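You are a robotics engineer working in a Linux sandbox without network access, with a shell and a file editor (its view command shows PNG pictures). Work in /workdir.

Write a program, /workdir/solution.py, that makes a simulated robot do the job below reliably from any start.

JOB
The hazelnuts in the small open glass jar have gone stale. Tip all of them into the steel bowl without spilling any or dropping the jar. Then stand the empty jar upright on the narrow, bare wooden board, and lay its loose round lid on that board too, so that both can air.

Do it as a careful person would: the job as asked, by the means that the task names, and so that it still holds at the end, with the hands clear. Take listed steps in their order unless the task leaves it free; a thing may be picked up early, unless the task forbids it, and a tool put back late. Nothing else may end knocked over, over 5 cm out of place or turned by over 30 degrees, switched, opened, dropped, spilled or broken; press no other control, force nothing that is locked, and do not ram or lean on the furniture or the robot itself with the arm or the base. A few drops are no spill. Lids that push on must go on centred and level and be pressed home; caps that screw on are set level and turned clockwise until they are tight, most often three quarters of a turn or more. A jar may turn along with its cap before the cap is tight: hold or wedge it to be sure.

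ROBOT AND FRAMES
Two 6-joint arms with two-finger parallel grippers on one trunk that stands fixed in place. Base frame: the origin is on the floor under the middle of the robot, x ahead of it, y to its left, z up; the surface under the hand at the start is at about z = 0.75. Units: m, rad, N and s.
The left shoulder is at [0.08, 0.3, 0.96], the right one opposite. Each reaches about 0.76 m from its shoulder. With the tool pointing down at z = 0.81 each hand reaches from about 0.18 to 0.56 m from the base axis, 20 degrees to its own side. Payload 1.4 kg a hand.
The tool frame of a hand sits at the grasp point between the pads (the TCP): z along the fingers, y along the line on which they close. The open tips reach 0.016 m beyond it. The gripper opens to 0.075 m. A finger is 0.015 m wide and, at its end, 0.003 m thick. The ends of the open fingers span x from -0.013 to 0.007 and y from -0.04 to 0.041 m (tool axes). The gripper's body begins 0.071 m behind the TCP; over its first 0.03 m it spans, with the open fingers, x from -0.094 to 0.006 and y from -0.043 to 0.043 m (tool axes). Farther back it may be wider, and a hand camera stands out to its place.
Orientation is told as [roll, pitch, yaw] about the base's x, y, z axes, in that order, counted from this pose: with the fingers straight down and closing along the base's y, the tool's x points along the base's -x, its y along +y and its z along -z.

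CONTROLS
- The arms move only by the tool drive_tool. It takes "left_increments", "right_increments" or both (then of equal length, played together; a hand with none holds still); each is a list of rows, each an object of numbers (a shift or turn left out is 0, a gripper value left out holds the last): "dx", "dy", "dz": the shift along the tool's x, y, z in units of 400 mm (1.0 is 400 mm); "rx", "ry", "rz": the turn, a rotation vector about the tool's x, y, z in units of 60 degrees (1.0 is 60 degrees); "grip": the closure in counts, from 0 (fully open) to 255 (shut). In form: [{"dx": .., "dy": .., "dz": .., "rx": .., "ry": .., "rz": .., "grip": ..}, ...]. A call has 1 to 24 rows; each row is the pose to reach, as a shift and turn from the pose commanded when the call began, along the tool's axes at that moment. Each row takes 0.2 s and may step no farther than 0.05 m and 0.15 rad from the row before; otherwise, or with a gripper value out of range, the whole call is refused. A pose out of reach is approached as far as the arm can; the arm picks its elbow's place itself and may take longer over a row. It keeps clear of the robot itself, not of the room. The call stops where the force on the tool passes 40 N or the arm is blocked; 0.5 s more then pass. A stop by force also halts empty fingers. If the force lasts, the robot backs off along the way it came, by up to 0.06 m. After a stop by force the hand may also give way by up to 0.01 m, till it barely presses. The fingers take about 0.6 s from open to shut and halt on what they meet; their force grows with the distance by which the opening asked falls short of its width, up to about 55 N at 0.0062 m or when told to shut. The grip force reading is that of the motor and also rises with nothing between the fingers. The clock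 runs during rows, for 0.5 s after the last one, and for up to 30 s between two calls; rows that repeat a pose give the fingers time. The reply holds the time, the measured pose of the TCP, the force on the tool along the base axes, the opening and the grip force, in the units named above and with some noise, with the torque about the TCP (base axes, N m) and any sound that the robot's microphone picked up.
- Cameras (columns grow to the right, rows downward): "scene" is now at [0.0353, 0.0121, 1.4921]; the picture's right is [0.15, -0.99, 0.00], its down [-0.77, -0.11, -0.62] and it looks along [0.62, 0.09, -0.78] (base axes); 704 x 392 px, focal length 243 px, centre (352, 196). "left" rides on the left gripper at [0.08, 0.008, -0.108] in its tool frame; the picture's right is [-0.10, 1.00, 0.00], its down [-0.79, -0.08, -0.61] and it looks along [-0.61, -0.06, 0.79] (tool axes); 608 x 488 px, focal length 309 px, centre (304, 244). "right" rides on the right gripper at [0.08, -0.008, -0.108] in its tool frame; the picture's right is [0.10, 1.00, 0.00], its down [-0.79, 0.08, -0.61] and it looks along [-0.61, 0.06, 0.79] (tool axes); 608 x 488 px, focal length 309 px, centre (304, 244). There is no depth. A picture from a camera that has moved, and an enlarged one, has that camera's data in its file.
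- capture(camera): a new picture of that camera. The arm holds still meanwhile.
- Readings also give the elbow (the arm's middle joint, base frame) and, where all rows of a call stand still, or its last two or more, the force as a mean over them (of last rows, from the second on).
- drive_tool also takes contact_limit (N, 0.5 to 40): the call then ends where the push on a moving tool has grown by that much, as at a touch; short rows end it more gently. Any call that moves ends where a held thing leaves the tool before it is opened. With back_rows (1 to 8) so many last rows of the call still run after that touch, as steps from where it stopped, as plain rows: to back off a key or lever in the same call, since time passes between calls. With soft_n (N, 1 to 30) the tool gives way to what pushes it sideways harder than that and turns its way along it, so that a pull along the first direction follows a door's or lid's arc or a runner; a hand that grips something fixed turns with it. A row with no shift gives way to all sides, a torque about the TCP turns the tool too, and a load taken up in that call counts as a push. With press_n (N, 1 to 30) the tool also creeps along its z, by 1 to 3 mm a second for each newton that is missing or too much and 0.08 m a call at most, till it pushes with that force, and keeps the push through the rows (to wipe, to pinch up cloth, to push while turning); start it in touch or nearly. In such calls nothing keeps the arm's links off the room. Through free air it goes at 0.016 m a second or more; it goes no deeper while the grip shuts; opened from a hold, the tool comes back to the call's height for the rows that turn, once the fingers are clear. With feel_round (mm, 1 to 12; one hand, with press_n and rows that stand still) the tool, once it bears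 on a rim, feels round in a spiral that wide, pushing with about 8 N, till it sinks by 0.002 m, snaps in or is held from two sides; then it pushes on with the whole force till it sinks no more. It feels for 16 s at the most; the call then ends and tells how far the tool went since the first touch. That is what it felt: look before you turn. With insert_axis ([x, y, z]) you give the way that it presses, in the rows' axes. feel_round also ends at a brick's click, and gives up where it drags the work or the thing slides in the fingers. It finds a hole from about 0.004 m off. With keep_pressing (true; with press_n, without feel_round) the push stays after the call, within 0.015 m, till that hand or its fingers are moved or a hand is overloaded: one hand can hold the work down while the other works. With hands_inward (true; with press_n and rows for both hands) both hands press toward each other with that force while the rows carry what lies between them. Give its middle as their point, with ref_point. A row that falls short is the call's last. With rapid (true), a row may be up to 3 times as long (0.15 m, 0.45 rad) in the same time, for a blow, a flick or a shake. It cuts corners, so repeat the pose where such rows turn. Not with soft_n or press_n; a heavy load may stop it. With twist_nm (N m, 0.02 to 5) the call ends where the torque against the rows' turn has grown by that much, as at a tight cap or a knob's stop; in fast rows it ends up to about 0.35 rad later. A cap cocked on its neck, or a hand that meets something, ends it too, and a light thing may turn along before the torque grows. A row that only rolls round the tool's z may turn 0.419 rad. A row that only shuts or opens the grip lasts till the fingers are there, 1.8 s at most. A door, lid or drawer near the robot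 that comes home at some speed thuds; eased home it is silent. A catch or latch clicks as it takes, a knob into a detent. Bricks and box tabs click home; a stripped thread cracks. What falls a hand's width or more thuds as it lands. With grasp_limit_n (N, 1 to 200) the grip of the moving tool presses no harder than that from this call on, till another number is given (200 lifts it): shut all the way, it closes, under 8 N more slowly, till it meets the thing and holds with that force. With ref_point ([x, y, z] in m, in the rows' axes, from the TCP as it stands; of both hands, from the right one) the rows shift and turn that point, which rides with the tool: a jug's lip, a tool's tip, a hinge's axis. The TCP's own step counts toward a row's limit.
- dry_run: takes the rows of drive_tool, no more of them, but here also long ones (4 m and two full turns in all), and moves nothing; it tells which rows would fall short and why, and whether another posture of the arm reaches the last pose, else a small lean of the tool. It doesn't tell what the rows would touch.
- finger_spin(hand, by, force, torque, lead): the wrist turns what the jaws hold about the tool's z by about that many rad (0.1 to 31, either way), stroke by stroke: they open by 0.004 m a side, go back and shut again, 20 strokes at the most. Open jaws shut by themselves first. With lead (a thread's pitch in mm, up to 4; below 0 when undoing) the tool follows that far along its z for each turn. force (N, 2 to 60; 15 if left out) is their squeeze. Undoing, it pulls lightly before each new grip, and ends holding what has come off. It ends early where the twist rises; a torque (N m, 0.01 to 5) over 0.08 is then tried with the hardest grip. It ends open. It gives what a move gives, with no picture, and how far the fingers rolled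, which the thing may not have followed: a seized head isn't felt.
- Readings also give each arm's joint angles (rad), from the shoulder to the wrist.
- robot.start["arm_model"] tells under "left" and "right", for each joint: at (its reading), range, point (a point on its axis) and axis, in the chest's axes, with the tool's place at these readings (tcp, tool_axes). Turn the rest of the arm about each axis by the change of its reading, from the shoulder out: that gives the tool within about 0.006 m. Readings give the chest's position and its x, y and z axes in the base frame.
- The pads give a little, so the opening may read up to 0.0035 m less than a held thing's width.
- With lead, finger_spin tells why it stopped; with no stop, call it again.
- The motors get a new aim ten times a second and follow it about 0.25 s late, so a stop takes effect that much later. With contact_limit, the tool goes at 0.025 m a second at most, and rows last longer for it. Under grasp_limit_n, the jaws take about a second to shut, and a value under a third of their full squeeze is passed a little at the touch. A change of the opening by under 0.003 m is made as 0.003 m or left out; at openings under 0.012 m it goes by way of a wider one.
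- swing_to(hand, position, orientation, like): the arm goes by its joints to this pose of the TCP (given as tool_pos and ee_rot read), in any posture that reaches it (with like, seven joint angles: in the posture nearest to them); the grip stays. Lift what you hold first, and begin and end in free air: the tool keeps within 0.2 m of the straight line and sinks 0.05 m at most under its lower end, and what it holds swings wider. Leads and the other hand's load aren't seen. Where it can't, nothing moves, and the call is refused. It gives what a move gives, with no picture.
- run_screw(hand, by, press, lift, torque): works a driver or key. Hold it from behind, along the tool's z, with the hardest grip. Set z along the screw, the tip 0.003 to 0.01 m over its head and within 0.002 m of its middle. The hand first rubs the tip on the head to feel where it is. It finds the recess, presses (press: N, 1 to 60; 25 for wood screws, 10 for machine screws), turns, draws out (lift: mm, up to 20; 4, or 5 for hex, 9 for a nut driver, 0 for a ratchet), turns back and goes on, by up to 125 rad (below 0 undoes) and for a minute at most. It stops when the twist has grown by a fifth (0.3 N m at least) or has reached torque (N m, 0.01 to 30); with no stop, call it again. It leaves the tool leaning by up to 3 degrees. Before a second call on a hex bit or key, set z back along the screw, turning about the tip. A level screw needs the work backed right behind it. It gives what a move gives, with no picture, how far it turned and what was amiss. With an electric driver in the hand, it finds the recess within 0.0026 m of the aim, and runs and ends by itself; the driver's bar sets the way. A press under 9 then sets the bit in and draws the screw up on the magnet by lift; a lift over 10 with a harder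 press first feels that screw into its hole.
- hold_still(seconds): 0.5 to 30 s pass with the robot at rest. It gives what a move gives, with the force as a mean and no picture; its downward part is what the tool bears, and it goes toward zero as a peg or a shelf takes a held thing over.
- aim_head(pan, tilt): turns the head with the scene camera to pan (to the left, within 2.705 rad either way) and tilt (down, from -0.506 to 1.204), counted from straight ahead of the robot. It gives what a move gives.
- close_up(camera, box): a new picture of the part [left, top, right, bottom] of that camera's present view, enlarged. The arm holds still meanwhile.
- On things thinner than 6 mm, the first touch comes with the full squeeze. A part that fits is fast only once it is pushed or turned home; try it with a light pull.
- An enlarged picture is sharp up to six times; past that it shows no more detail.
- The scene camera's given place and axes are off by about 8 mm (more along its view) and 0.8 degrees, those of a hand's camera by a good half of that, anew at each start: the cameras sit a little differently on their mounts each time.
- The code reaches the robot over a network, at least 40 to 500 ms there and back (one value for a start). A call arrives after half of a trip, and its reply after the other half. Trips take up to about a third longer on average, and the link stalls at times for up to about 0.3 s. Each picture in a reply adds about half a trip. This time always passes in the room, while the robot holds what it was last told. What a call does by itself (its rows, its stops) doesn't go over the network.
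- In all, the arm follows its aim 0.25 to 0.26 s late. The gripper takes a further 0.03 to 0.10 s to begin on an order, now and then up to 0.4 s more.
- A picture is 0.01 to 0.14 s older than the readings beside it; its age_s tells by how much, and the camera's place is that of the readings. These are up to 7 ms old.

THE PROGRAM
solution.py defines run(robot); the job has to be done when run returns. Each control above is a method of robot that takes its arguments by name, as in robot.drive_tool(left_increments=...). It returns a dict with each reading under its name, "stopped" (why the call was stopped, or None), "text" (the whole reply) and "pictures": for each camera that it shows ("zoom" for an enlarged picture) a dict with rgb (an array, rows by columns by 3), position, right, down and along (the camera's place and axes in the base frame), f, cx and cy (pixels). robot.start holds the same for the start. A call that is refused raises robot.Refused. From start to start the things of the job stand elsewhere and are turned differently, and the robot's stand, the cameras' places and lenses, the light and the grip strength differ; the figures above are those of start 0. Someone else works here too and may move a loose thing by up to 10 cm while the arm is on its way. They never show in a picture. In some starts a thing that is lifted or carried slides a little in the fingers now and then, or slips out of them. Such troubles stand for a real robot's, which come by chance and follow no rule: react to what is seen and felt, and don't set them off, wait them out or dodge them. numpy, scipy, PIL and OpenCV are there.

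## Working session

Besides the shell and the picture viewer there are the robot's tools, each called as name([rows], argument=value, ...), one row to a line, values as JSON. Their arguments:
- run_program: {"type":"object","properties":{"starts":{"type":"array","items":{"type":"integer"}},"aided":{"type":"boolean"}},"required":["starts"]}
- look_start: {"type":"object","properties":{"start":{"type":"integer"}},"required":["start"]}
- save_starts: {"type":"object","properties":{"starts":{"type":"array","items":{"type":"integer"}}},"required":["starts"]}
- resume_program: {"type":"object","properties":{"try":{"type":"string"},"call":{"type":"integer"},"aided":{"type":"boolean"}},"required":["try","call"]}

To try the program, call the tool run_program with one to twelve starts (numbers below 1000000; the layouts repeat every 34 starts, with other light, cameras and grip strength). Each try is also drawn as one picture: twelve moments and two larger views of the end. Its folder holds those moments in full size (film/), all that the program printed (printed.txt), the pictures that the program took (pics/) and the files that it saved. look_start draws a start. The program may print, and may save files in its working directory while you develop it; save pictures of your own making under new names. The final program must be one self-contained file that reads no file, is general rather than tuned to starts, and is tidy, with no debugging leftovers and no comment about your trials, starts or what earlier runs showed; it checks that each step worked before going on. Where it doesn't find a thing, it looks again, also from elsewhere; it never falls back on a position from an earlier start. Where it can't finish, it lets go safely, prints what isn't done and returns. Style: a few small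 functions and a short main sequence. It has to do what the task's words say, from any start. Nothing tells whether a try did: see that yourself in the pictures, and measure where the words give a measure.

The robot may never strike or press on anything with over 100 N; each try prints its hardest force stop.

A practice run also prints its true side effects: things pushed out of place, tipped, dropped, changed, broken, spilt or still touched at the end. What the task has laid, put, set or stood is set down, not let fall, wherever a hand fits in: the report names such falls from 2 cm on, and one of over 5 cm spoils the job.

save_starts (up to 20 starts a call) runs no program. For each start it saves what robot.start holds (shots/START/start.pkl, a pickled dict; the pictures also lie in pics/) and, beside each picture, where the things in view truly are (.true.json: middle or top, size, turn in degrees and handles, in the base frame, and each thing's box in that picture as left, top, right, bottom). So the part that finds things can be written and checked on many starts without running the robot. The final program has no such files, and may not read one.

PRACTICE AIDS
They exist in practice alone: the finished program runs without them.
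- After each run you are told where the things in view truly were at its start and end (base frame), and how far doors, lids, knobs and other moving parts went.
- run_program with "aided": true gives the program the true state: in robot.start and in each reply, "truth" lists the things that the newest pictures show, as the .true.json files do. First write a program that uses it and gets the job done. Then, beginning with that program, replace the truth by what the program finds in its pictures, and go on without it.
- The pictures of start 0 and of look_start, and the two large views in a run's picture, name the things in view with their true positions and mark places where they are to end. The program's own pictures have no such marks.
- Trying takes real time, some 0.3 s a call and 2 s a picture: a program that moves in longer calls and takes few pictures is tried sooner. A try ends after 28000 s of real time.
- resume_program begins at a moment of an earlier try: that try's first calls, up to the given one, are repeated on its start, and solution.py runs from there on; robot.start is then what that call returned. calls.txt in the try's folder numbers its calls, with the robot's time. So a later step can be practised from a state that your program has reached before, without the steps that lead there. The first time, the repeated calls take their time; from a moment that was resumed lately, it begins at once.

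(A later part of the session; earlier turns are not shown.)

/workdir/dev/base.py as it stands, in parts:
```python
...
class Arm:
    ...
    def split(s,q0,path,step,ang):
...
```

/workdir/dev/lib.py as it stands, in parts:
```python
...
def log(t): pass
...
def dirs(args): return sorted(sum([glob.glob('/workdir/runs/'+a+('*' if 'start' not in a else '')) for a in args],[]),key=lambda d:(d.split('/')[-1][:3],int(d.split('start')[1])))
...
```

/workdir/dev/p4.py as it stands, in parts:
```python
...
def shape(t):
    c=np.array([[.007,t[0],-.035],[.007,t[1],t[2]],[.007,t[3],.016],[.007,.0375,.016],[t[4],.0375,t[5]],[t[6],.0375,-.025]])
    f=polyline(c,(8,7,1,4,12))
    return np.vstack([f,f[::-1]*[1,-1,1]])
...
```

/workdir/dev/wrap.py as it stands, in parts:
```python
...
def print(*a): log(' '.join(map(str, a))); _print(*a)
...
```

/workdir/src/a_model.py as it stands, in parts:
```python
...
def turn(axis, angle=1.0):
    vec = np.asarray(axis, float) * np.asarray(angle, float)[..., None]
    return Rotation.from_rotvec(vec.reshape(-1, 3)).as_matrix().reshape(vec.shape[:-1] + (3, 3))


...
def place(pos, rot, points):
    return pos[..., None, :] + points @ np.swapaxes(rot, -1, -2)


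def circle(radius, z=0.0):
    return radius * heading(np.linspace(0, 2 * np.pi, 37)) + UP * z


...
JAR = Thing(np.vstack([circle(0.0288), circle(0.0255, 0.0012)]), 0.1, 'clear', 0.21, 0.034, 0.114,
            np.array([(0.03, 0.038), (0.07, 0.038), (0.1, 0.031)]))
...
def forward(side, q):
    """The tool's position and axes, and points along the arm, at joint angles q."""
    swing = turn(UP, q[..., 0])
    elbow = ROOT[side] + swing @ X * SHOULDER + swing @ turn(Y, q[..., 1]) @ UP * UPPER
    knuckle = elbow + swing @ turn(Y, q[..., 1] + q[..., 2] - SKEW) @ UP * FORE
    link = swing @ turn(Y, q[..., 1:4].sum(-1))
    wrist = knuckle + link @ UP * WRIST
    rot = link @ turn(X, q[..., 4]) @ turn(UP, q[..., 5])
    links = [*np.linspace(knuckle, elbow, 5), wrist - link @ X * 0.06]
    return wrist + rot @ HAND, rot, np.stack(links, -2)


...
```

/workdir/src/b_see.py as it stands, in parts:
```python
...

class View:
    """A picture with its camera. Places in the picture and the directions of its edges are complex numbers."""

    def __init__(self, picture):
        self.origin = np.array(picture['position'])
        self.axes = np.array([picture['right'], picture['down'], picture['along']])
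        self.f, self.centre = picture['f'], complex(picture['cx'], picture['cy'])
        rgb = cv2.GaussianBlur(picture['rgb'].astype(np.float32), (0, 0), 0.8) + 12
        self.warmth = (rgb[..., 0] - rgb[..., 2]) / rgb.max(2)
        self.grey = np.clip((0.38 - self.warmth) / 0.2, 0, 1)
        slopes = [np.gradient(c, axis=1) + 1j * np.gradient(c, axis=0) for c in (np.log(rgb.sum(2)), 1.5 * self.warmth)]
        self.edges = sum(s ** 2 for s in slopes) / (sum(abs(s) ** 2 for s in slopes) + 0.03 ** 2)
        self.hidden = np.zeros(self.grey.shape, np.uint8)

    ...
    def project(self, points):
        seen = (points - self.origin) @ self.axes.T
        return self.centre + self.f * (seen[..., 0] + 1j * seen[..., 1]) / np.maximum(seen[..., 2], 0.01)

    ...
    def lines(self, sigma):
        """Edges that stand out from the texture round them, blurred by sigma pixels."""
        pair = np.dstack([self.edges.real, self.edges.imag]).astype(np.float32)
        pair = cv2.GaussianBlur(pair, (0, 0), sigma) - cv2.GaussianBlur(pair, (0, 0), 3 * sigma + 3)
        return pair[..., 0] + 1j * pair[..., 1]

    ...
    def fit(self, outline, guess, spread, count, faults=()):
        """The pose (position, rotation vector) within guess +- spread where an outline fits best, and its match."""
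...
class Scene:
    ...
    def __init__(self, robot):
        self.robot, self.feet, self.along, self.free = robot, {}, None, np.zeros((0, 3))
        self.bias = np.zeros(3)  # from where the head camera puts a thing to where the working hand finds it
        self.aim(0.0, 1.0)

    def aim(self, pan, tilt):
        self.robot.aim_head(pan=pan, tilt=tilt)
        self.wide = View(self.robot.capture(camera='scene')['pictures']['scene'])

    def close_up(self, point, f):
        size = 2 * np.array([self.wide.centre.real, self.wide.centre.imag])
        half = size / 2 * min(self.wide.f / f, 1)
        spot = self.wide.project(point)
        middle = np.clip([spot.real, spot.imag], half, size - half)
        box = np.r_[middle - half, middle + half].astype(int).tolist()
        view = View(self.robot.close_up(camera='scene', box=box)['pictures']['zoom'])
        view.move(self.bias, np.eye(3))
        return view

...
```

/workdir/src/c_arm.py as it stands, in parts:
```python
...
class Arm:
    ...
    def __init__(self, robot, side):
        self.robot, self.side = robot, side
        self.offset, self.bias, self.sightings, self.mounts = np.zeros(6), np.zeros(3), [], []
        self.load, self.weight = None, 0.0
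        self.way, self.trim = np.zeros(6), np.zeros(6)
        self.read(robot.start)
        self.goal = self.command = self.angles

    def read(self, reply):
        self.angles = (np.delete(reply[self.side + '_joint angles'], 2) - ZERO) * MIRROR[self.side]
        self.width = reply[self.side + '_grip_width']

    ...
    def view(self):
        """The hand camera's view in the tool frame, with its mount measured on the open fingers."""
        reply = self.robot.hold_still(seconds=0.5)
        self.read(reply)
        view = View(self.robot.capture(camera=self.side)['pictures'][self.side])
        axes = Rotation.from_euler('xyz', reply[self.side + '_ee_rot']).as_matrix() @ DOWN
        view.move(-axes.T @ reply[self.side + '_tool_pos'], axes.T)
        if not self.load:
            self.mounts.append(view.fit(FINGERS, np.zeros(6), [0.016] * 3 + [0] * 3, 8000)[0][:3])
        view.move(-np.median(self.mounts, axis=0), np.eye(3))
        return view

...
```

View /workdir/view/a.png

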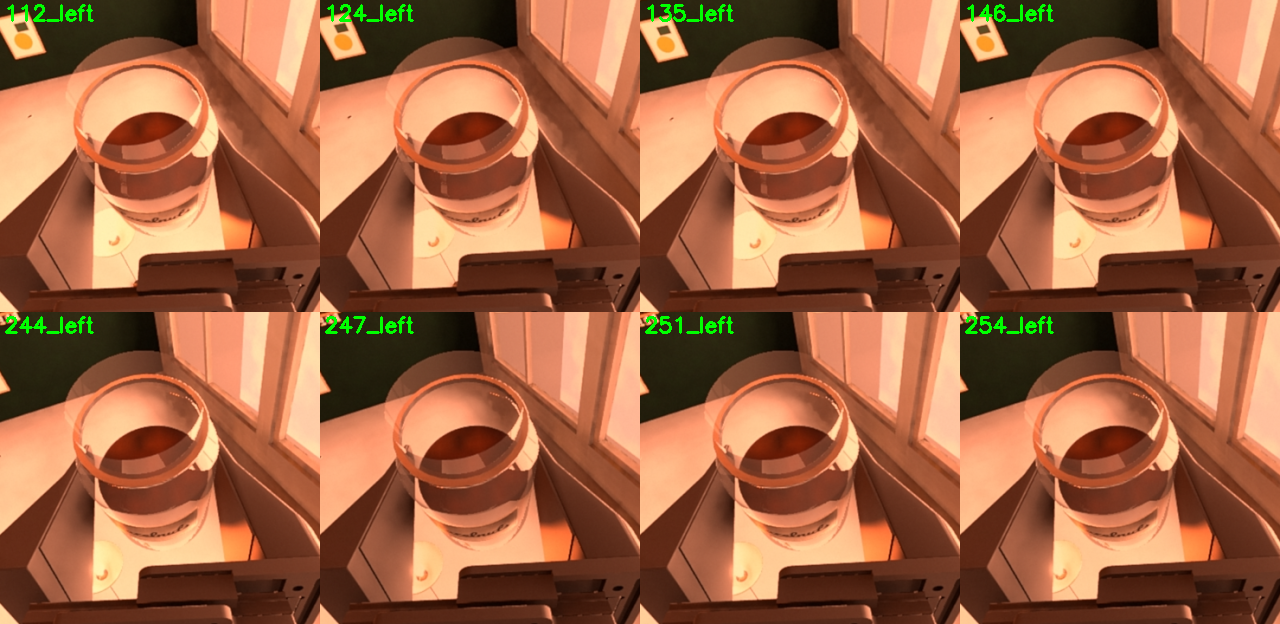

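View /workdir/runs/029_start124/film.png

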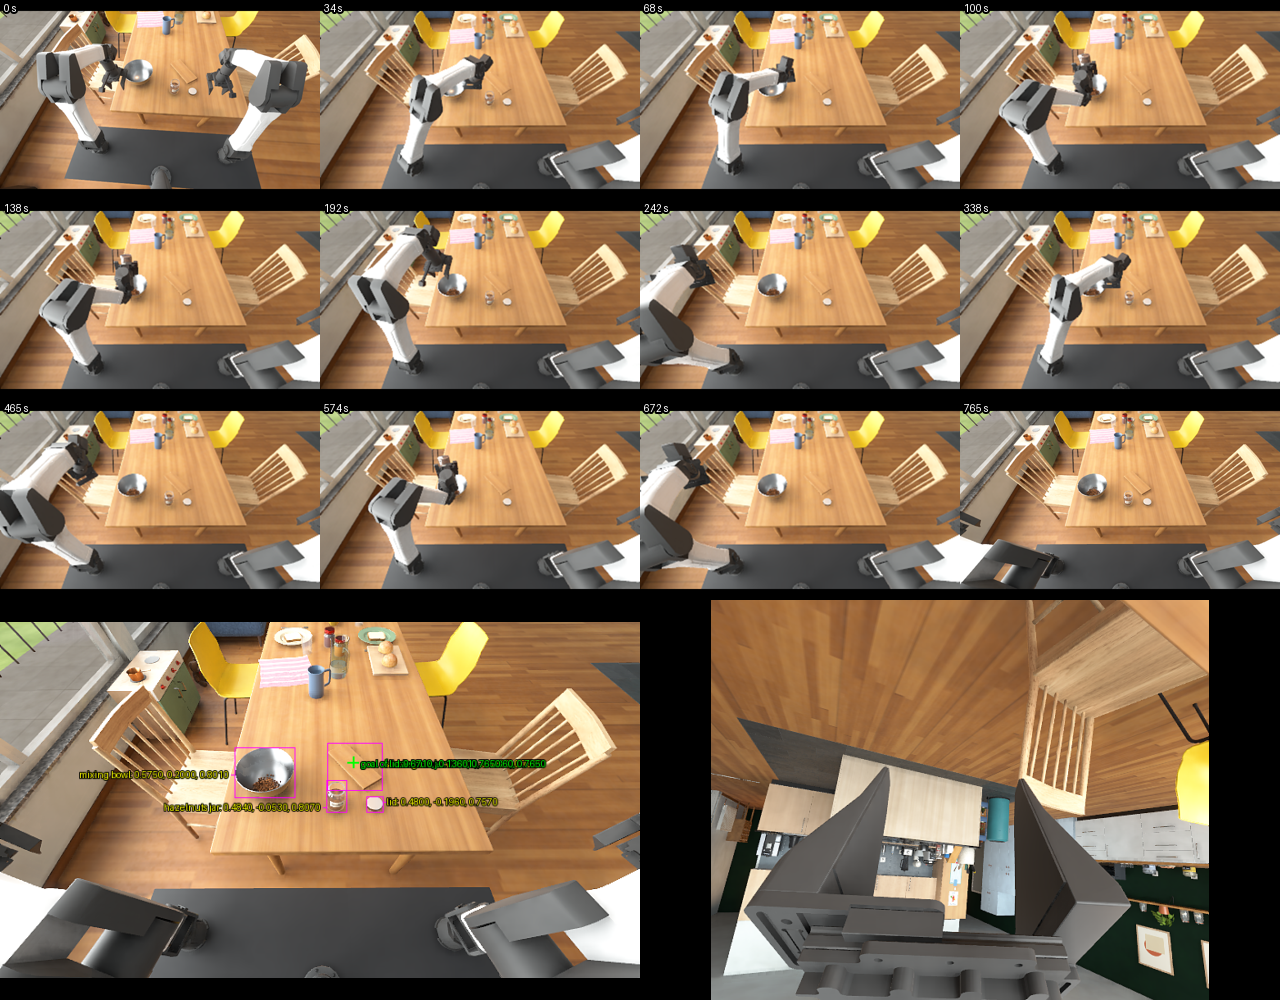

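```bash
cd /workdir && python - <<'EOF'
import glob,cv2,numpy as np
seen={}
for f in glob.glob('runs/*_start*/pics/000_left.png')+glob.glob('shots/*/pics/*left.png'):
    s=int(f.split('start')[1].split('/')[0]) if 'runs' in f else int(f.split('/')[1]); seen[s]=f
print(len(seen))
R={}
for s,f in seen.items():
    for cam in('left','right','scene'):
        im=cv2.imread(f.replace('left',cam))
        if im is None: continue
        im=im[...,::-1].astype(float)+12; w=(im[...,0]-im[...,2])/im.max(2)
        if cam=='scene': R.setdefault(cam,[]).append((np.percentile(w,15),np.median(w),s))
        else: R.setdefault('hand',[]).append((np.median(w[400:470,200:420]),np.median(w[:200]),s,cam))
for k,v in R.items():
    v.sort(); print(k,len(v),np.percentile([x[0] for x in v],[0,2,10,50,90,98,100]).round(2)); 
    print([tuple(round(float(y),2) if not isinstance(y,(str,int)) else y for y in x) for x in v[:6]+v[-8:]])
A=[]
for f in sorted(glob.glob('runs/029_start124/pics/*.png'))[:20]:
    im=cv2.resize(cv2.imread(f),(256,190),interpolation=cv2.INTER_AREA); cv2.putText(im,f.split('/')[-1][:-4],(4,20),0,.6,(0,255,0),2); A.append(im)
cv2.imwrite('view/a.png',np.vstack([np.hstack(A[k:k+5]) for k in range(0,20,5)]))
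EOF
```

```text
80
hand 160 [-0.09 -0.08 -0.06  0.01  0.12  0.19  0.56]
[(-0.09, 0.3, 55, 'left'), (-0.09, 0.39, 123, 'left'), (-0.09, 0.43, 19, 'left'), (-0.09, 0.42, 112, 'left'), (-0.08, 0.4, 1, 'left'), (-0.08, 0.44, 119, 'left'), (0.14, 0.53, 113, 'left'), (0.14, 0.5, 113, 'right'), (0.16, 0.47, 7, 'right'), (0.17, 0.51, 0, 'left'), (0.19, 0.47, 32, 'right'), (0.22, 0.54, 3, 'right'), (0.25, 0.53, 14, 'right'), (0.56, 0.71, 124, 'left')]
scene 80 [-0.15 -0.12 -0.08 -0.02  0.03  0.07  0.1 ]
[(-0.15, 0.23, 20), (-0.12, 0.21, 123), (-0.12, 0.32, 29), (-0.1, 0.25, 55), (-0.09, 0.19, 50), (-0.09, 0.24, 9), (0.04, 0.36, 103), (0.04, 0.38, 124), (0.04, 0.36, 2), (0.04, 0.26, 116), (0.05, 0.37, 108), (0.05, 0.32, 3), (0.08, 0.31, 134), (0.1, 0.35, 127)]
```

View /workdir/view/a.png

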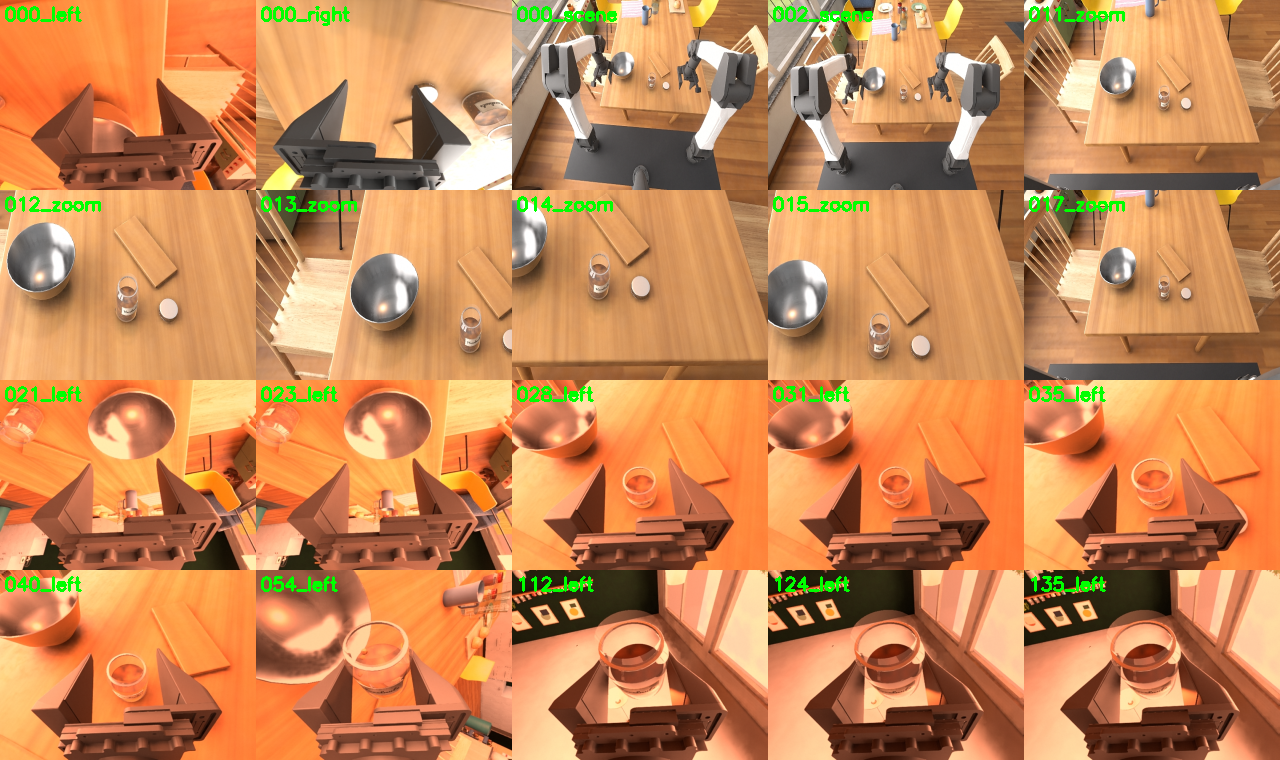

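save_starts(starts=[1000,1001,1002,1003,1004,1005,1006,1007,1008,1009,1010,1011,1012,1013,1014,1015,1016,1017,1018,1019])

```text
shots/1000: start.pkl, pics/000_scene.true.json, pics/000_right.true.json, pics/000_left.true.json
shots/1001: start.pkl, pics/000_scene.true.json, pics/000_right.true.json, pics/000_left.true.json
shots/1002: start.pkl, pics/000_scene.true.json, pics/000_right.true.json, pics/000_left.true.json
shots/1003: start.pkl, pics/000_scene.true.json, pics/000_right.true.json, pics/000_left.true.json
shots/1004: start.pkl, pics/000_scene.true.json, pics/000_right.true.json, pics/000_left.true.json
shots/1005: start.pkl, pics/000_scene.true.json, pics/000_right.true.json, pics/000_left.true.json
shots/1006: start.pkl, pics/000_scene.true.json, pics/000_right.true.json, pics/000_left.true.json
shots/1007: start.pkl, pics/000_scene.true.json, pics/000_right.true.json, pics/000_left.true.json
shots/1008: start.pkl, pics/000_scene.true.json, pics/000_right.true.json, pics/000_left.true.json
shots/1009: start.pkl, pics/000_scene.true.json, pics/000_right.true.json, pics/000_left.true.json
shots/1010: start.pkl, pics/000_scene.true.json, pics/000_right.true.json, pics/000_left.true.json
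shots/1011: start.pkl, pics/000_scene.true.json, pics/000_right.true.json, pics/000_left.true.json
shots/1012: start.pkl, pics/000_scene.true.json, pics/000_right.true.json, pics/000_left.true.json
shots/1013: start.pkl, pics/000_scene.true.json, pics/000_right.true.json, pics/000_left.true.json
shots/1014: start.pkl, pics/000_scene.true.json, pics/000_right.true.json, pics/000_left.true.json
shots/1015: start.pkl, pics/000_scene.true.json, pics/000_right.true.json, pics/000_left.true.json
shots/1016: start.pkl, pics/000_scene.true.json, pics/000_right.true.json, pics/000_left.true.json
shots/1017: start.pkl, pics/000_scene.true.json, pics/000_right.true.json, pics/000_left.true.json
shots/1018: start.pkl, pics/000_scene.true.json, pics/000_right.true.json, pics/000_left.true.json
shots/1019: start.pkl, pics/000_scene.true.json, pics/000_right.true.json, pics/000_left.true.json
```

```bash
cd /workdir && df -h . | tail -1 && du -sh shots/1000 && ls shots/1000 shots/1000/pics
```

```text
/dev/vda        252G  4.0G   78G   5% /
3.8M	shots/1000
shots/1000:
pics
start.pkl

shots/1000/pics:
000_left.json
000_left.png
000_left.true.json
000_right.json
000_right.png
000_right.true.json
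000_scene.json
000_scene.png
000_scene.true.json
```

save_starts(starts=[1020,1021,1022,1023,1024,1025,1026,1027,1028,1029,1030,1031,1032,1033,1034,1035,1036,1037,1038,1039])

```text
shots/1020: start.pkl, pics/000_scene.true.json, pics/000_right.true.json, pics/000_left.true.json
shots/1021: start.pkl, pics/000_scene.true.json, pics/000_right.true.json, pics/000_left.true.json
shots/1022: start.pkl, pics/000_scene.true.json, pics/000_right.true.json, pics/000_left.true.json
shots/1023: start.pkl, pics/000_scene.true.json, pics/000_right.true.json, pics/000_left.true.json
shots/1024: start.pkl, pics/000_scene.true.json, pics/000_right.true.json, pics/000_left.true.json
shots/1025: start.pkl, pics/000_scene.true.json, pics/000_right.true.json, pics/000_left.true.json
shots/1026: start.pkl, pics/000_scene.true.json, pics/000_right.true.json, pics/000_left.true.json
shots/1027: start.pkl, pics/000_scene.true.json, pics/000_right.true.json, pics/000_left.true.json
shots/1028: start.pkl, pics/000_scene.true.json, pics/000_right.true.json, pics/000_left.true.json
shots/1029: start.pkl, pics/000_scene.true.json, pics/000_right.true.json, pics/000_left.true.json
shots/1030: start.pkl, pics/000_scene.true.json, pics/000_right.true.json, pics/000_left.true.json
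shots/1031: start.pkl, pics/000_scene.true.json, pics/000_right.true.json, pics/000_left.true.json
shots/1032: start.pkl, pics/000_scene.true.json, pics/000_right.true.json, pics/000_left.true.json
shots/1033: start.pkl, pics/000_scene.true.json, pics/000_right.true.json, pics/000_left.true.json
shots/1034: start.pkl, pics/000_scene.true.json, pics/000_right.true.json, pics/000_left.true.json
shots/1035: start.pkl, pics/000_scene.true.json, pics/000_right.true.json, pics/000_left.true.json
shots/1036: start.pkl, pics/000_scene.true.json, pics/000_right.true.json, pics/000_left.true.json
shots/1037: start.pkl, pics/000_scene.true.json, pics/000_right.true.json, pics/000_left.true.json
shots/1038: start.pkl, pics/000_scene.true.json, pics/000_right.true.json, pics/000_left.true.json
shots/1039: start.pkl, pics/000_scene.true.json, pics/000_right.true.json, pics/000_left.true.json
```

save_starts(starts=[1040,1041,1042,1043,1044,1045,1046,1047,1048,1049,1050,1051,1052,1053,1054,1055,1056,1057,1058,1059])

```text
shots/1040: start.pkl, pics/000_scene.true.json, pics/000_right.true.json, pics/000_left.true.json
shots/1041: start.pkl, pics/000_scene.true.json, pics/000_right.true.json, pics/000_left.true.json
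shots/1042: start.pkl, pics/000_scene.true.json, pics/000_right.true.json, pics/000_left.true.json
shots/1043: start.pkl, pics/000_scene.true.json, pics/000_right.true.json, pics/000_left.true.json
shots/1044: start.pkl, pics/000_scene.true.json, pics/000_right.true.json, pics/000_left.true.json
shots/1045: start.pkl, pics/000_scene.true.json, pics/000_right.true.json, pics/000_left.true.json
shots/1046: start.pkl, pics/000_scene.true.json, pics/000_right.true.json, pics/000_left.true.json
shots/1047: start.pkl, pics/000_scene.true.json, pics/000_right.true.json, pics/000_left.true.json
shots/1048: start.pkl, pics/000_scene.true.json, pics/000_right.true.json, pics/000_left.true.json
shots/1049: start.pkl, pics/000_scene.true.json, pics/000_right.true.json, pics/000_left.true.json
shots/1050: start.pkl, pics/000_scene.true.json, pics/000_right.true.json, pics/000_left.true.json
shots/1051: start.pkl, pics/000_scene.true.json, pics/000_right.true.json, pics/000_left.true.json
shots/1052: start.pkl, pics/000_scene.true.json, pics/000_right.true.json, pics/000_left.true.json
shots/1053: start.pkl, pics/000_scene.true.json, pics/000_right.true.json, pics/000_left.true.json
shots/1054: start.pkl, pics/000_scene.true.json, pics/000_right.true.json, pics/000_left.true.json
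shots/1055: start.pkl, pics/000_scene.true.json, pics/000_right.true.json, pics/000_left.true.json
shots/1056: start.pkl, pics/000_scene.true.json, pics/000_right.true.json, pics/000_left.true.json
shots/1057: start.pkl, pics/000_scene.true.json, pics/000_right.true.json, pics/000_left.true.json
shots/1058: start.pkl, pics/000_scene.true.json, pics/000_right.true.json, pics/000_left.true.json
shots/1059: start.pkl, pics/000_scene.true.json, pics/000_right.true.json, pics/000_left.true.json
```

save_starts(starts=[1060,1061,1062,1063,1064,1065,1066,1067,1068,1069,1070,1071,1072,1073,1074,1075,1076,1077,1078,1079])

```text
shots/1060: start.pkl, pics/000_scene.true.json, pics/000_right.true.json, pics/000_left.true.json
shots/1061: start.pkl, pics/000_scene.true.json, pics/000_right.true.json, pics/000_left.true.json
shots/1062: start.pkl, pics/000_scene.true.json, pics/000_right.true.json, pics/000_left.true.json
shots/1063: start.pkl, pics/000_scene.true.json, pics/000_right.true.json, pics/000_left.true.json
shots/1064: start.pkl, pics/000_scene.true.json, pics/000_right.true.json, pics/000_left.true.json
shots/1065: start.pkl, pics/000_scene.true.json, pics/000_right.true.json, pics/000_left.true.json
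shots/1066: start.pkl, pics/000_scene.true.json, pics/000_right.true.json, pics/000_left.true.json
shots/1067: start.pkl, pics/000_scene.true.json, pics/000_right.true.json, pics/000_left.true.json
shots/1068: start.pkl, pics/000_scene.true.json, pics/000_right.true.json, pics/000_left.true.json
shots/1069: start.pkl, pics/000_scene.true.json, pics/000_right.true.json, pics/000_left.true.json
shots/1070: start.pkl, pics/000_scene.true.json, pics/000_right.true.json, pics/000_left.true.json
shots/1071: start.pkl, pics/000_scene.true.json, pics/000_right.true.json, pics/000_left.true.json
shots/1072: start.pkl, pics/000_scene.true.json, pics/000_right.true.json, pics/000_left.true.json
shots/1073: start.pkl, pics/000_scene.true.json, pics/000_right.true.json, pics/000_left.true.json
shots/1074: start.pkl, pics/000_scene.true.json, pics/000_right.true.json, pics/000_left.true.json
shots/1075: start.pkl, pics/000_scene.true.json, pics/000_right.true.json, pics/000_left.true.json
shots/1076: start.pkl, pics/000_scene.true.json, pics/000_right.true.json, pics/000_left.true.json
shots/1077: start.pkl, pics/000_scene.true.json, pics/000_right.true.json, pics/000_left.true.json
shots/1078: start.pkl, pics/000_scene.true.json, pics/000_right.true.json, pics/000_left.true.json
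shots/1079: start.pkl, pics/000_scene.true.json, pics/000_right.true.json, pics/000_left.true.json
```

save_starts(starts=[1080,1081,1082,1083,1084,1085,1086,1087,1088,1089,1090,1091,1092,1093,1094,1095,1096,1097,1098,1099])

```text
shots/1080: start.pkl, pics/000_scene.true.json, pics/000_right.true.json, pics/000_left.true.json
shots/1081: start.pkl, pics/000_scene.true.json, pics/000_right.true.json, pics/000_left.true.json
shots/1082: start.pkl, pics/000_scene.true.json, pics/000_right.true.json, pics/000_left.true.json
shots/1083: start.pkl, pics/000_scene.true.json, pics/000_right.true.json, pics/000_left.true.json
shots/1084: start.pkl, pics/000_scene.true.json, pics/000_right.true.json, pics/000_left.true.json
shots/1085: start.pkl, pics/000_scene.true.json, pics/000_right.true.json, pics/000_left.true.json
shots/1086: start.pkl, pics/000_scene.true.json, pics/000_right.true.json, pics/000_left.true.json
shots/1087: start.pkl, pics/000_scene.true.json, pics/000_right.true.json, pics/000_left.true.json
shots/1088: start.pkl, pics/000_scene.true.json, pics/000_right.true.json, pics/000_left.true.json
shots/1089: start.pkl, pics/000_scene.true.json, pics/000_right.true.json, pics/000_left.true.json
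shots/1090: start.pkl, pics/000_scene.true.json, pics/000_right.true.json, pics/000_left.true.json
shots/1091: start.pkl, pics/000_scene.true.json, pics/000_right.true.json, pics/000_left.true.json
shots/1092: start.pkl, pics/000_scene.true.json, pics/000_right.true.json, pics/000_left.true.json
shots/1093: start.pkl, pics/000_scene.true.json, pics/000_right.true.json, pics/000_left.true.json
shots/1094: start.pkl, pics/000_scene.true.json, pics/000_right.true.json, pics/000_left.true.json
shots/1095: start.pkl, pics/000_scene.true.json, pics/000_right.true.json, pics/000_left.true.json
shots/1096: start.pkl, pics/000_scene.true.json, pics/000_right.true.json, pics/000_left.true.json
shots/1097: start.pkl, pics/000_scene.true.json, pics/000_right.true.json, pics/000_left.true.json
shots/1098: start.pkl, pics/000_scene.true.json, pics/000_right.true.json, pics/000_left.true.json
shots/1099: start.pkl, pics/000_scene.true.json, pics/000_right.true.json, pics/000_left.true.json
```

save_starts(starts=[1100,1101,1102,1103,1104,1105,1106,1107,1108,1109,1110,1111,1112,1113,1114,1115,1116,1117,1118,1119])

```text
shots/1100: start.pkl, pics/000_scene.true.json, pics/000_right.true.json, pics/000_left.true.json
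shots/1101: start.pkl, pics/000_scene.true.json, pics/000_right.true.json, pics/000_left.true.json
shots/1102: start.pkl, pics/000_scene.true.json, pics/000_right.true.json, pics/000_left.true.json
shots/1103: start.pkl, pics/000_scene.true.json, pics/000_right.true.json, pics/000_left.true.json
shots/1104: start.pkl, pics/000_scene.true.json, pics/000_right.true.json, pics/000_left.true.json
shots/1105: start.pkl, pics/000_scene.true.json, pics/000_right.true.json, pics/000_left.true.json
shots/1106: start.pkl, pics/000_scene.true.json, pics/000_right.true.json, pics/000_left.true.json
shots/1107: start.pkl, pics/000_scene.true.json, pics/000_right.true.json, pics/000_left.true.json
shots/1108: start.pkl, pics/000_scene.true.json, pics/000_right.true.json, pics/000_left.true.json
shots/1109: start.pkl, pics/000_scene.true.json, pics/000_right.true.json, pics/000_left.true.json
shots/1110: start.pkl, pics/000_scene.true.json, pics/000_right.true.json, pics/000_left.true.json
shots/1111: start.pkl, pics/000_scene.true.json, pics/000_right.true.json, pics/000_left.true.json
shots/1112: start.pkl, pics/000_scene.true.json, pics/000_right.true.json, pics/000_left.true.json
shots/1113: start.pkl, pics/000_scene.true.json, pics/000_right.true.json, pics/000_left.true.json
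shots/1114: start.pkl, pics/000_scene.true.json, pics/000_right.true.json, pics/000_left.true.json
shots/1115: start.pkl, pics/000_scene.true.json, pics/000_right.true.json, pics/000_left.true.json
shots/1116: start.pkl, pics/000_scene.true.json, pics/000_right.true.json, pics/000_left.true.json
shots/1117: start.pkl, pics/000_scene.true.json, pics/000_right.true.json, pics/000_left.true.json
shots/1118: start.pkl, pics/000_scene.true.json, pics/000_right.true.json, pics/000_left.true.json
shots/1119: start.pkl, pics/000_scene.true.json, pics/000_right.true.json, pics/000_left.true.json
```

```bash
cd /workdir && cat > dev/casts.py <<'EOF'
import glob,cv2,json,numpy as np
seen={}
for f in glob.glob('runs/*_start*/pics/000_left.png')+glob.glob('shots/*/pics/*left.png'):
    s=int(f.split('start')[1].split('/')[0]) if 'runs' in f else int(f.split('/')[1]); seen[s]=f
print(len(seen))
def deck(im,j):
    P=np.array([(x,y,.89) for x in np.linspace(.09,.14,6) for y in np.linspace(-.16,.16,20)]); q=(P-j['position'])@np.array([j['right'],j['down'],j['along']]).T
    u=(j['cx']+j['f']*q[:,0]/q[:,2]).astype(int); v=(j['cy']+j['f']*q[:,1]/q[:,2]).astype(int); ok=(v<im.shape[0])&(u>=0)&(u<im.shape[1])
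    return np.median(im[v[ok],u[ok]],0) if ok.sum()>10 else np.full(3,np.nan)
R={'hand':[],'scene':[]}
for s,f in seen.items():
    for cam in('left','right','scene'):
        g=f.replace('left',cam); im=cv2.imread(g)
        if im is None: continue
        im=im[...,::-1].astype(float); j=json.load(open(g[:-3]+'json'))
        c=deck(im,j) if cam=='scene' else np.median(im[400:470,200:420].reshape(-1,3),0)
        grey=im.mean(2); noise=np.median(abs(grey-cv2.GaussianBlur(grey,(0,0),1)))
        if not np.isnan(c[0]): R['scene' if cam=='scene' else 'hand'].append((np.log(c[0]/c[2]),np.log(c[1]**2/c[0]/c[2])/2,c.mean(),im.mean(),noise,(im.min(2)>250).mean(),g))
for k,v in R.items():
    a=np.array([x[:6] for x in v]); print(k,len(v)); print(np.percentile(a,[0,1,5,50,95,99,100],axis=0).round(2).T)
    pick=[]
    for c,n in((0,3),(1,2),(3,2),(4,1)):
        o=a[:,c].argsort(); pick+=list(o[:n])+list(o[-n:])
    A=[]
    for i in pick:
        im=cv2.resize(cv2.imread(v[i][6]),(320,200),interpolation=cv2.INTER_AREA); t=v[i][6].split('/'); cv2.putText(im,t[1][-8:]+' '+t[-1][4:-4],(4,20),0,.6,(0,255,0),2); A.append(im)
    cv2.imwrite('view/%s.png'%('a' if k=='hand' else 'b'),np.vstack([np.hstack(A[k:k+4]) for k in range(0,16,4)]))
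EOF
python dev/casts.py
```

```text
200
hand 400
[[-1.4000e-01 -1.2000e-01 -7.0000e-02  5.0000e-02  2.5000e-01  3.7000e-01
   9.9000e-01]
 [-1.1000e-01 -4.0000e-02 -3.0000e-02 -1.0000e-02  2.0000e-02  3.0000e-02
   7.0000e-02]
 [ 2.9330e+01  3.4660e+01  3.8330e+01  6.5330e+01  9.1330e+01  1.0000e+02
   1.6800e+02]
 [ 1.0548e+02  1.1267e+02  1.1916e+02  1.4251e+02  1.6300e+02  1.7434e+02
   1.8658e+02]
 [ 3.7000e-01  4.1000e-01  4.3000e-01  7.0000e-01  1.2500e+00  1.3200e+00
   1.3600e+00]
 [ 0.0000e+00  0.0000e+00  0.0000e+00  0.0000e+00  4.0000e-02  6.0000e-02
   7.0000e-02]]
scene 187
[[-1.7000e-01 -1.7000e-01 -1.2000e-01 -2.0000e-02  8.0000e-02  1.2000e-01
   1.3000e-01]
 [-5.0000e-02 -4.0000e-02 -3.0000e-02 -1.0000e-02  1.0000e-02  2.0000e-02
   4.0000e-02]
 [ 4.9000e+01  5.1530e+01  5.8200e+01  6.8000e+01  8.0230e+01  8.6430e+01
   8.7670e+01]
 [ 1.0074e+02  1.1049e+02  1.1894e+02  1.3573e+02  1.5338e+02  1.6244e+02
   1.6553e+02]
 [ 6.8000e-01  7.0000e-01  7.7000e-01  1.1500e+00  1.6900e+00  1.8000e+00
   1.8300e+00]
 [ 0.0000e+00  0.0000e+00  0.0000e+00  2.0000e-02  5.0000e-02  6.0000e-02
   6.0000e-02]]
```

View /workdir/view/a.png

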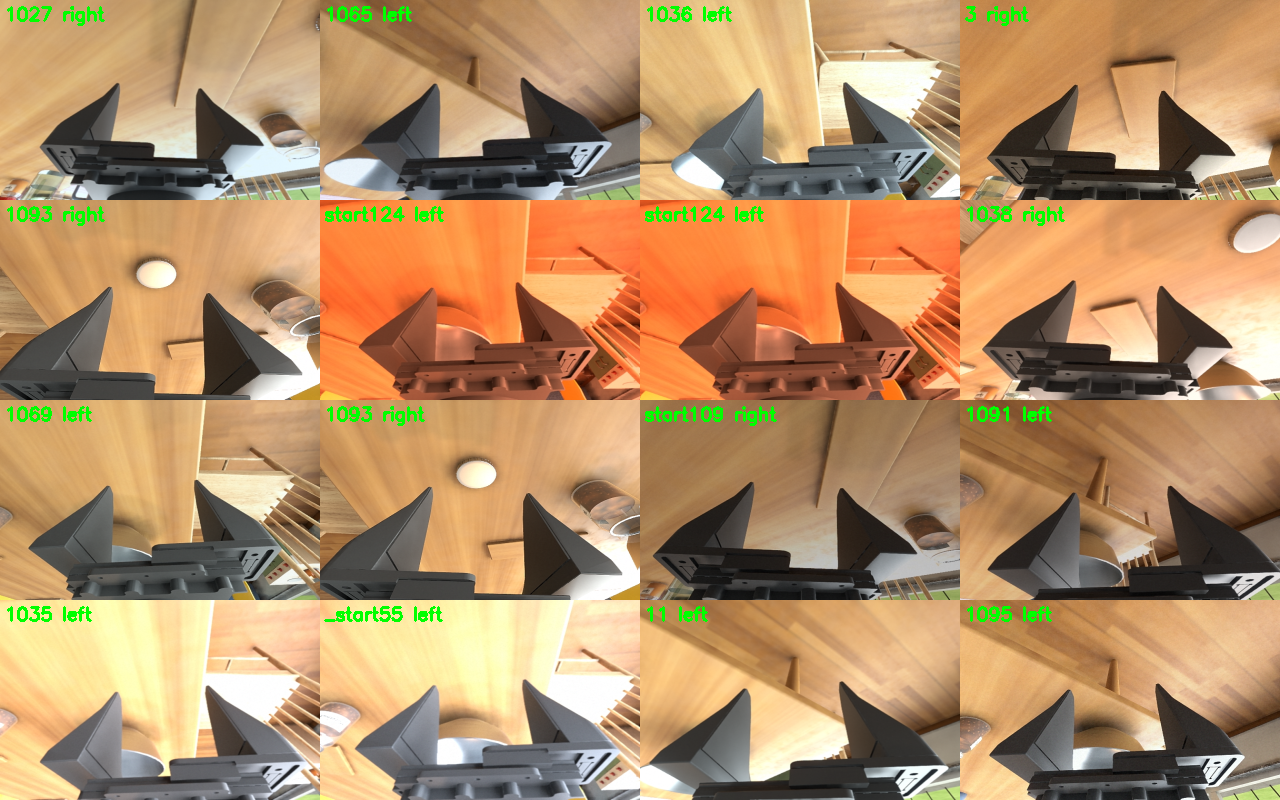

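View /workdir/view/b.png

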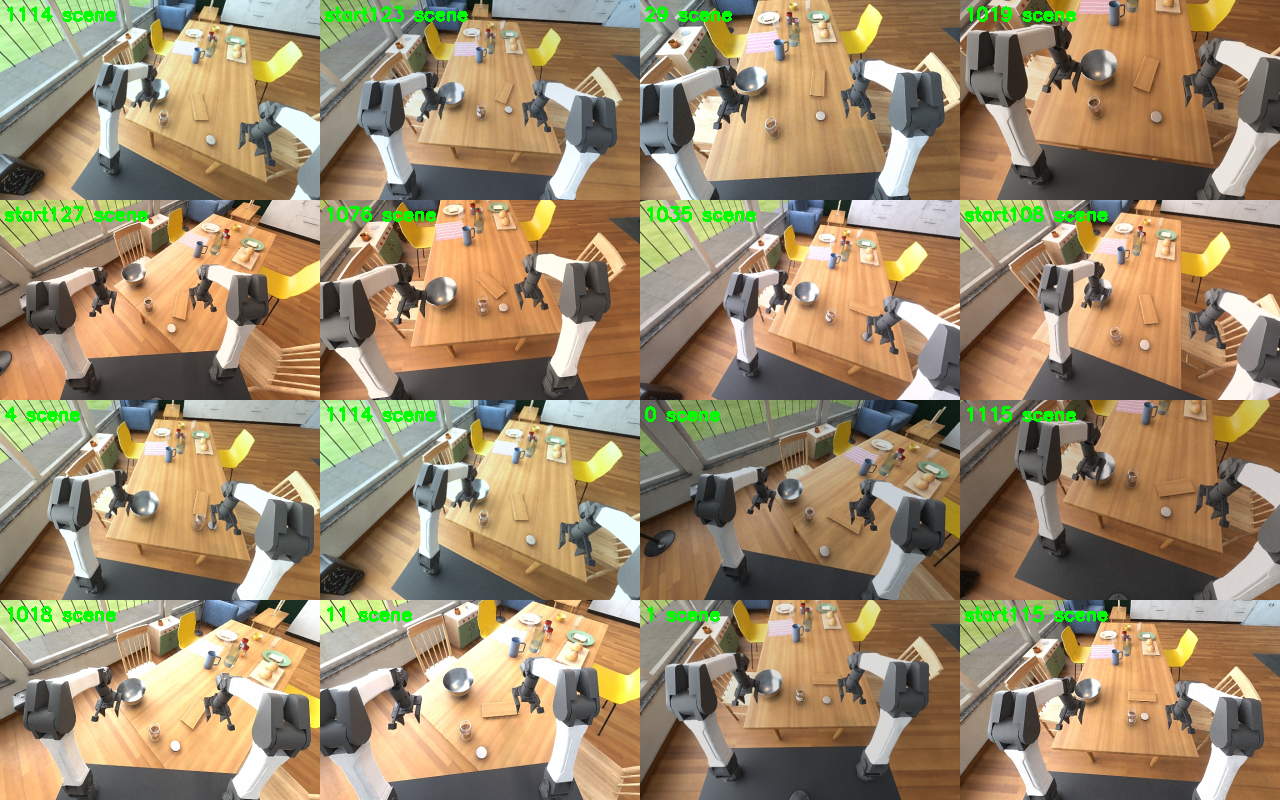

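```bash
cd /workdir && wc -l solution.py src/*.py
```

```text
  912 solution.py
  162 src/a_model.py
  187 src/b_see.py
  193 src/c_arm.py
  133 src/d_plan.py
  252 src/e_job.py
 1839 total
```

```bash
cd /workdir && python - <<'EOF'
import glob,cv2,numpy as np
np.set_printoptions(precision=2,suppress=True,linewidth=170)
def cast(rgb,q):
    rows,columns=np.array(rgb.shape[:2])//4
    logs=np.log(cv2.blur(rgb,(5,5))[-rows:,columns:-columns].reshape(-1,3)+12.0)
    w=logs[:,0]-logs[:,2]; g=np.median(logs[w<=np.percentile(w,q)],axis=0); return g-g.mean()
seen={}
for f in glob.glob('runs/*_start*/pics/000_left.png')+glob.glob('shots/*/pics/*left.png'):
    s=int(f.split('start')[1].split('/')[0]) if 'runs' in f else int(f.split('/')[1]); seen[s]=f
H=[f.replace('left',c) for f in seen.values() for c in('left','right')]
S=glob.glob('runs/02[5-9]_start*/pics/002_scene.png')
for name,F in(('hand',H),('head',S)):
    ims=[cv2.imread(f)[...,::-1].copy() for f in F]
    for q in(20,50):
        a=np.array([cast(i,q) for i in ims]); print(name,q,len(a)); print(np.percentile(a,[0,1,5,50,95,99,100],axis=0).T, F[a[:,0].argmax()])
EOF
```

```text
hand 20 400
[[-0.09 -0.08 -0.06 -0.02  0.02  0.05  0.42]
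 [-0.08 -0.02 -0.01  0.    0.02  0.02  0.02]
 [-0.35 -0.05 -0.03  0.01  0.06  0.07  0.08]] runs/029_start124/pics/000_left.png
hand 50 400
[[-0.08 -0.06 -0.05  0.    0.04  0.07  0.44]
 [-0.08 -0.02 -0.01  0.    0.01  0.02  0.02]
 [-0.36 -0.06 -0.04  0.    0.05  0.06  0.08]] runs/029_start124/pics/000_left.png
head 20 50
[[-0.11 -0.1  -0.08 -0.03  0.02  0.03  0.04]
 [-0.02 -0.02 -0.01 -0.    0.01  0.01  0.01]
 [-0.03 -0.02 -0.01  0.04  0.08  0.1   0.11]] runs/027_start127/pics/002_scene.png
head 50 50
[[-0.11 -0.1  -0.08 -0.03  0.02  0.04  0.04]
 [-0.02 -0.02 -0.01 -0.01  0.01  0.01  0.01]
 [-0.03 -0.02 -0.01  0.03  0.07  0.09  0.1 ]] runs/027_start127/pics/002_scene.png
```

```bash
cd /workdir && python - <<'EOF'
def sub(f, pairs):
    s = open('src/' + f).read()
    for a, b in pairs:
        assert s.count(a) == 1, (f, a, s.count(a))
        s = s.replace(a, b)
    open('src/' + f, 'w').write(s)
sub('b_see.py', [
('''class View:
''', '''def white_balance(picture):
    """The gains that undo a strong colour cast, read off the robot's own grey parts at the bottom of a picture."""
    rows, columns = np.array(picture['rgb'].shape[:2]) // 4
    colours = np.log(cv2.blur(picture['rgb'], (5, 5))[-rows:, columns:-columns].reshape(-1, 3) + 12.0)
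    warmth = colours[:, 0] - colours[:, 2]
    grey = np.median(colours[warmth <= np.percentile(warmth, 30)], axis=0)
    cast = grey - grey.mean()
    return np.exp(np.clip(cast, -0.05, 0.05) - cast).astype(np.float32)


class View:
'''),
("    def __init__(self, picture):", "    def __init__(self, picture, gains):"),
("rgb = cv2.GaussianBlur(picture['rgb'].astype(np.float32), (0, 0), 0.8) + 12", "rgb = (cv2.GaussianBlur(picture['rgb'].astype(np.float32), (0, 0), 0.8) + 12) * gains"),
("""        self.wide = View(self.robot.capture(camera='scene')['pictures']['scene'])
""", """        picture = self.robot.capture(camera='scene')['pictures']['scene']
        self.gains = white_balance(picture)
        self.wide = View(picture, self.gains)
"""),
("['pictures']['zoom'])", "['pictures']['zoom'], self.gains)"),
])
sub('c_arm.py', [
("""        self.offset, self.bias, self.sightings, self.mounts = np.zeros(6), np.zeros(3), [], []
""", """        self.offset, self.bias, self.sightings = np.zeros(6), np.zeros(3), []
        self.mounts, self.gains = [], []
"""),
('''"""The hand camera's view in the tool frame, with its mount measured on the open fingers."""''',
 '''"""The hand camera's view in the tool frame, with its mount and colours measured on the open hand."""'''),
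("""        view = View(self.robot.capture(camera=self.side)['pictures'][self.side])
""", """        picture = self.robot.capture(camera=self.side)['pictures'][self.side]
        if not self.load:
            self.gains.append(white_balance(picture))
        view = View(picture, np.median(self.gains, axis=0))
"""),
])
EOF
cat > dev/nuts.py <<'EOF'
"""Nut shares on the recorded pictures of the inverted jar, with and without white balance."""
import sys; sys.path.insert(0,'/workdir/dev')
from lib import *
import json
def load(f):
    j=json.load(open(f)); j['rgb']=cv2.imread(f[:-4]+'png')[...,::-1].copy(); return j
def share(p,g,ell=None):
    v=View(p,g)
    if ell is None:
        v.origin,v.axes=np.zeros(3),np.eye(3)
        pose,m=v.fit(JAR.outline,[0,-.008,.112,.72,0,0],[.02,.02,.025,.3,.3,0],30000)
        ell=v.project(place(pose[:3],turn(pose[3:]),circle(.022))),m
    mouth=cv2.fillConvexPoly(np.zeros_like(v.hidden),np.c_[ell[0].real,ell[0].imag].astype(np.int32),1)
    brown=cv2.erode((v.warmth>.25).astype(np.uint8),np.ones((11,11)))
    return (mouth*brown*(abs(v.lines(1.5))>.4)).sum()/mouth.sum(),ell
if __name__=='__main__':
  for d in dirs(sys.argv[1:]):
    F=sorted(glob.glob(d+'/pics/*.json'))[3:]
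    P=[(f,json.load(open(f))) for f in F if f.endswith(('left.json','right.json'))]
    inv=[f for f,j in P if j['along'][2]>.3]; side=inv[0].split('_')[-1]
    G=np.array([white_balance(load(f)) for f,j in P if f<inv[0] and f.endswith(side)][:-1]); g=np.median(G,0)
    out=[]
    for f in inv[:4]:
        p=load(f); b,e=share(p,g); out.append('%.3f>%.3f (%.2f)'%(share(p,1,e)[0],b,e[1]))
    print(d[-12:],g,(G.max(0)-G.min(0)).max().round(2),len(inv),*out,flush=True)
EOF
python dev/nuts.py 027 028 029
```

```text
027_start102 [1. 1. 1.] 0.0 1 0.002>0.002 (0.36)
027_start103 [1. 1. 1.] 0.0 1 0.000>0.000 (0.32)
027_start104 [1. 1. 1.] 0.01 1 0.002>0.002 (0.35)
027_start105 [1.006 1.    1.   ] 0.01 1 0.004>0.004 (0.34)
027_start106 [1. 1. 1.] 0.0 1 0.001>0.001 (0.32)
027_start107 [1. 1. 1.] 0.0 1 0.007>0.007 (0.32)
027_start108 [1. 1. 1.] 0.0 1 0.002>0.002 (0.37)
027_start109 [1. 1. 1.] 0.0 1 0.004>0.004 (0.33)
027_start113 [1. 1. 1.] 0.0 1 0.004>0.004 (0.33)
027_start127 [1. 1. 1.] 0.0 3 0.010>0.010 (0.31) 0.010>0.010 (0.30) 0.011>0.011 (0.31)
027_start132 [1. 1. 1.] 0.0 1 0.004>0.004 (0.33)
027_start135 [1. 1. 1.] 0.0 3 0.010>0.010 (0.36) 0.009>0.009 (0.36) 0.009>0.009 (0.36)
028_start110 [1. 1. 1.] 0.0 1 0.001>0.001 (0.31)
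028_start111 [1. 1. 1.] 0.0 1 0.002>0.002 (0.20)
028_start112 [1. 1. 1.] 0.0 1 0.001>0.001 (0.25)
028_start114 [1. 1. 1.] 0.0 1 0.000>0.000 (0.30)
028_start115 [1. 1. 1.] 0.0 1 0.006>0.006 (0.32)
028_start116 [1. 1. 1.] 0.0 1 0.002>0.002 (0.32)
028_start117 [1. 1. 1.] 0.0 1 0.001>0.001 (0.20)
028_start118 [1. 1. 1.] 0.0 1 0.001>0.001 (0.28)
028_start119 [1.007 1.    0.989] 0.01 1 0.009>0.009 (0.22)
028_start120 [1. 1. 1.] 0.0 1 0.008>0.008 (0.28)
028_start121 [1. 1. 1.] 0.0 1 0.001>0.001 (0.33)
029_start122 [1. 1. 1.] 0.0 1 0.007>0.007 (0.33)
029_start123 [1.013 1.    0.992] 0.01 1 0.005>0.005 (0.31)
029_start124 [0.677 1.02  1.375] 0.01 20 0.111>0.000 (0.31) 0.110>0.000 (0.31) 0.110>0.000 (0.32) 0.110>0.000 (0.31)
029_start125 [1. 1. 1.] 0.0 2 0.005>0.005 (0.30) 0.000>0.000 (0.12)
029_start126 [1. 1. 1.] 0.0 1 0.002>0.002 (0.32)
029_start128 [1. 1. 1.] 0.0 1 0.002>0.002 (0.32)
029_start129 [1. 1. 1.] 0.0 1 0.002>0.002 (0.30)
029_start130 [1. 1. 1.] 0.0 1 0.004>0.004 (0.31)
029_start131 [1. 1. 1.] 0.0 1 0.003>0.003 (0.35)
029_start133 [1. 1. 1.] 0.0 1 0.002>0.002 (0.32)
029_start134 [1. 1. 1.] 0.0 1 0.000>0.000 (0.31)
```

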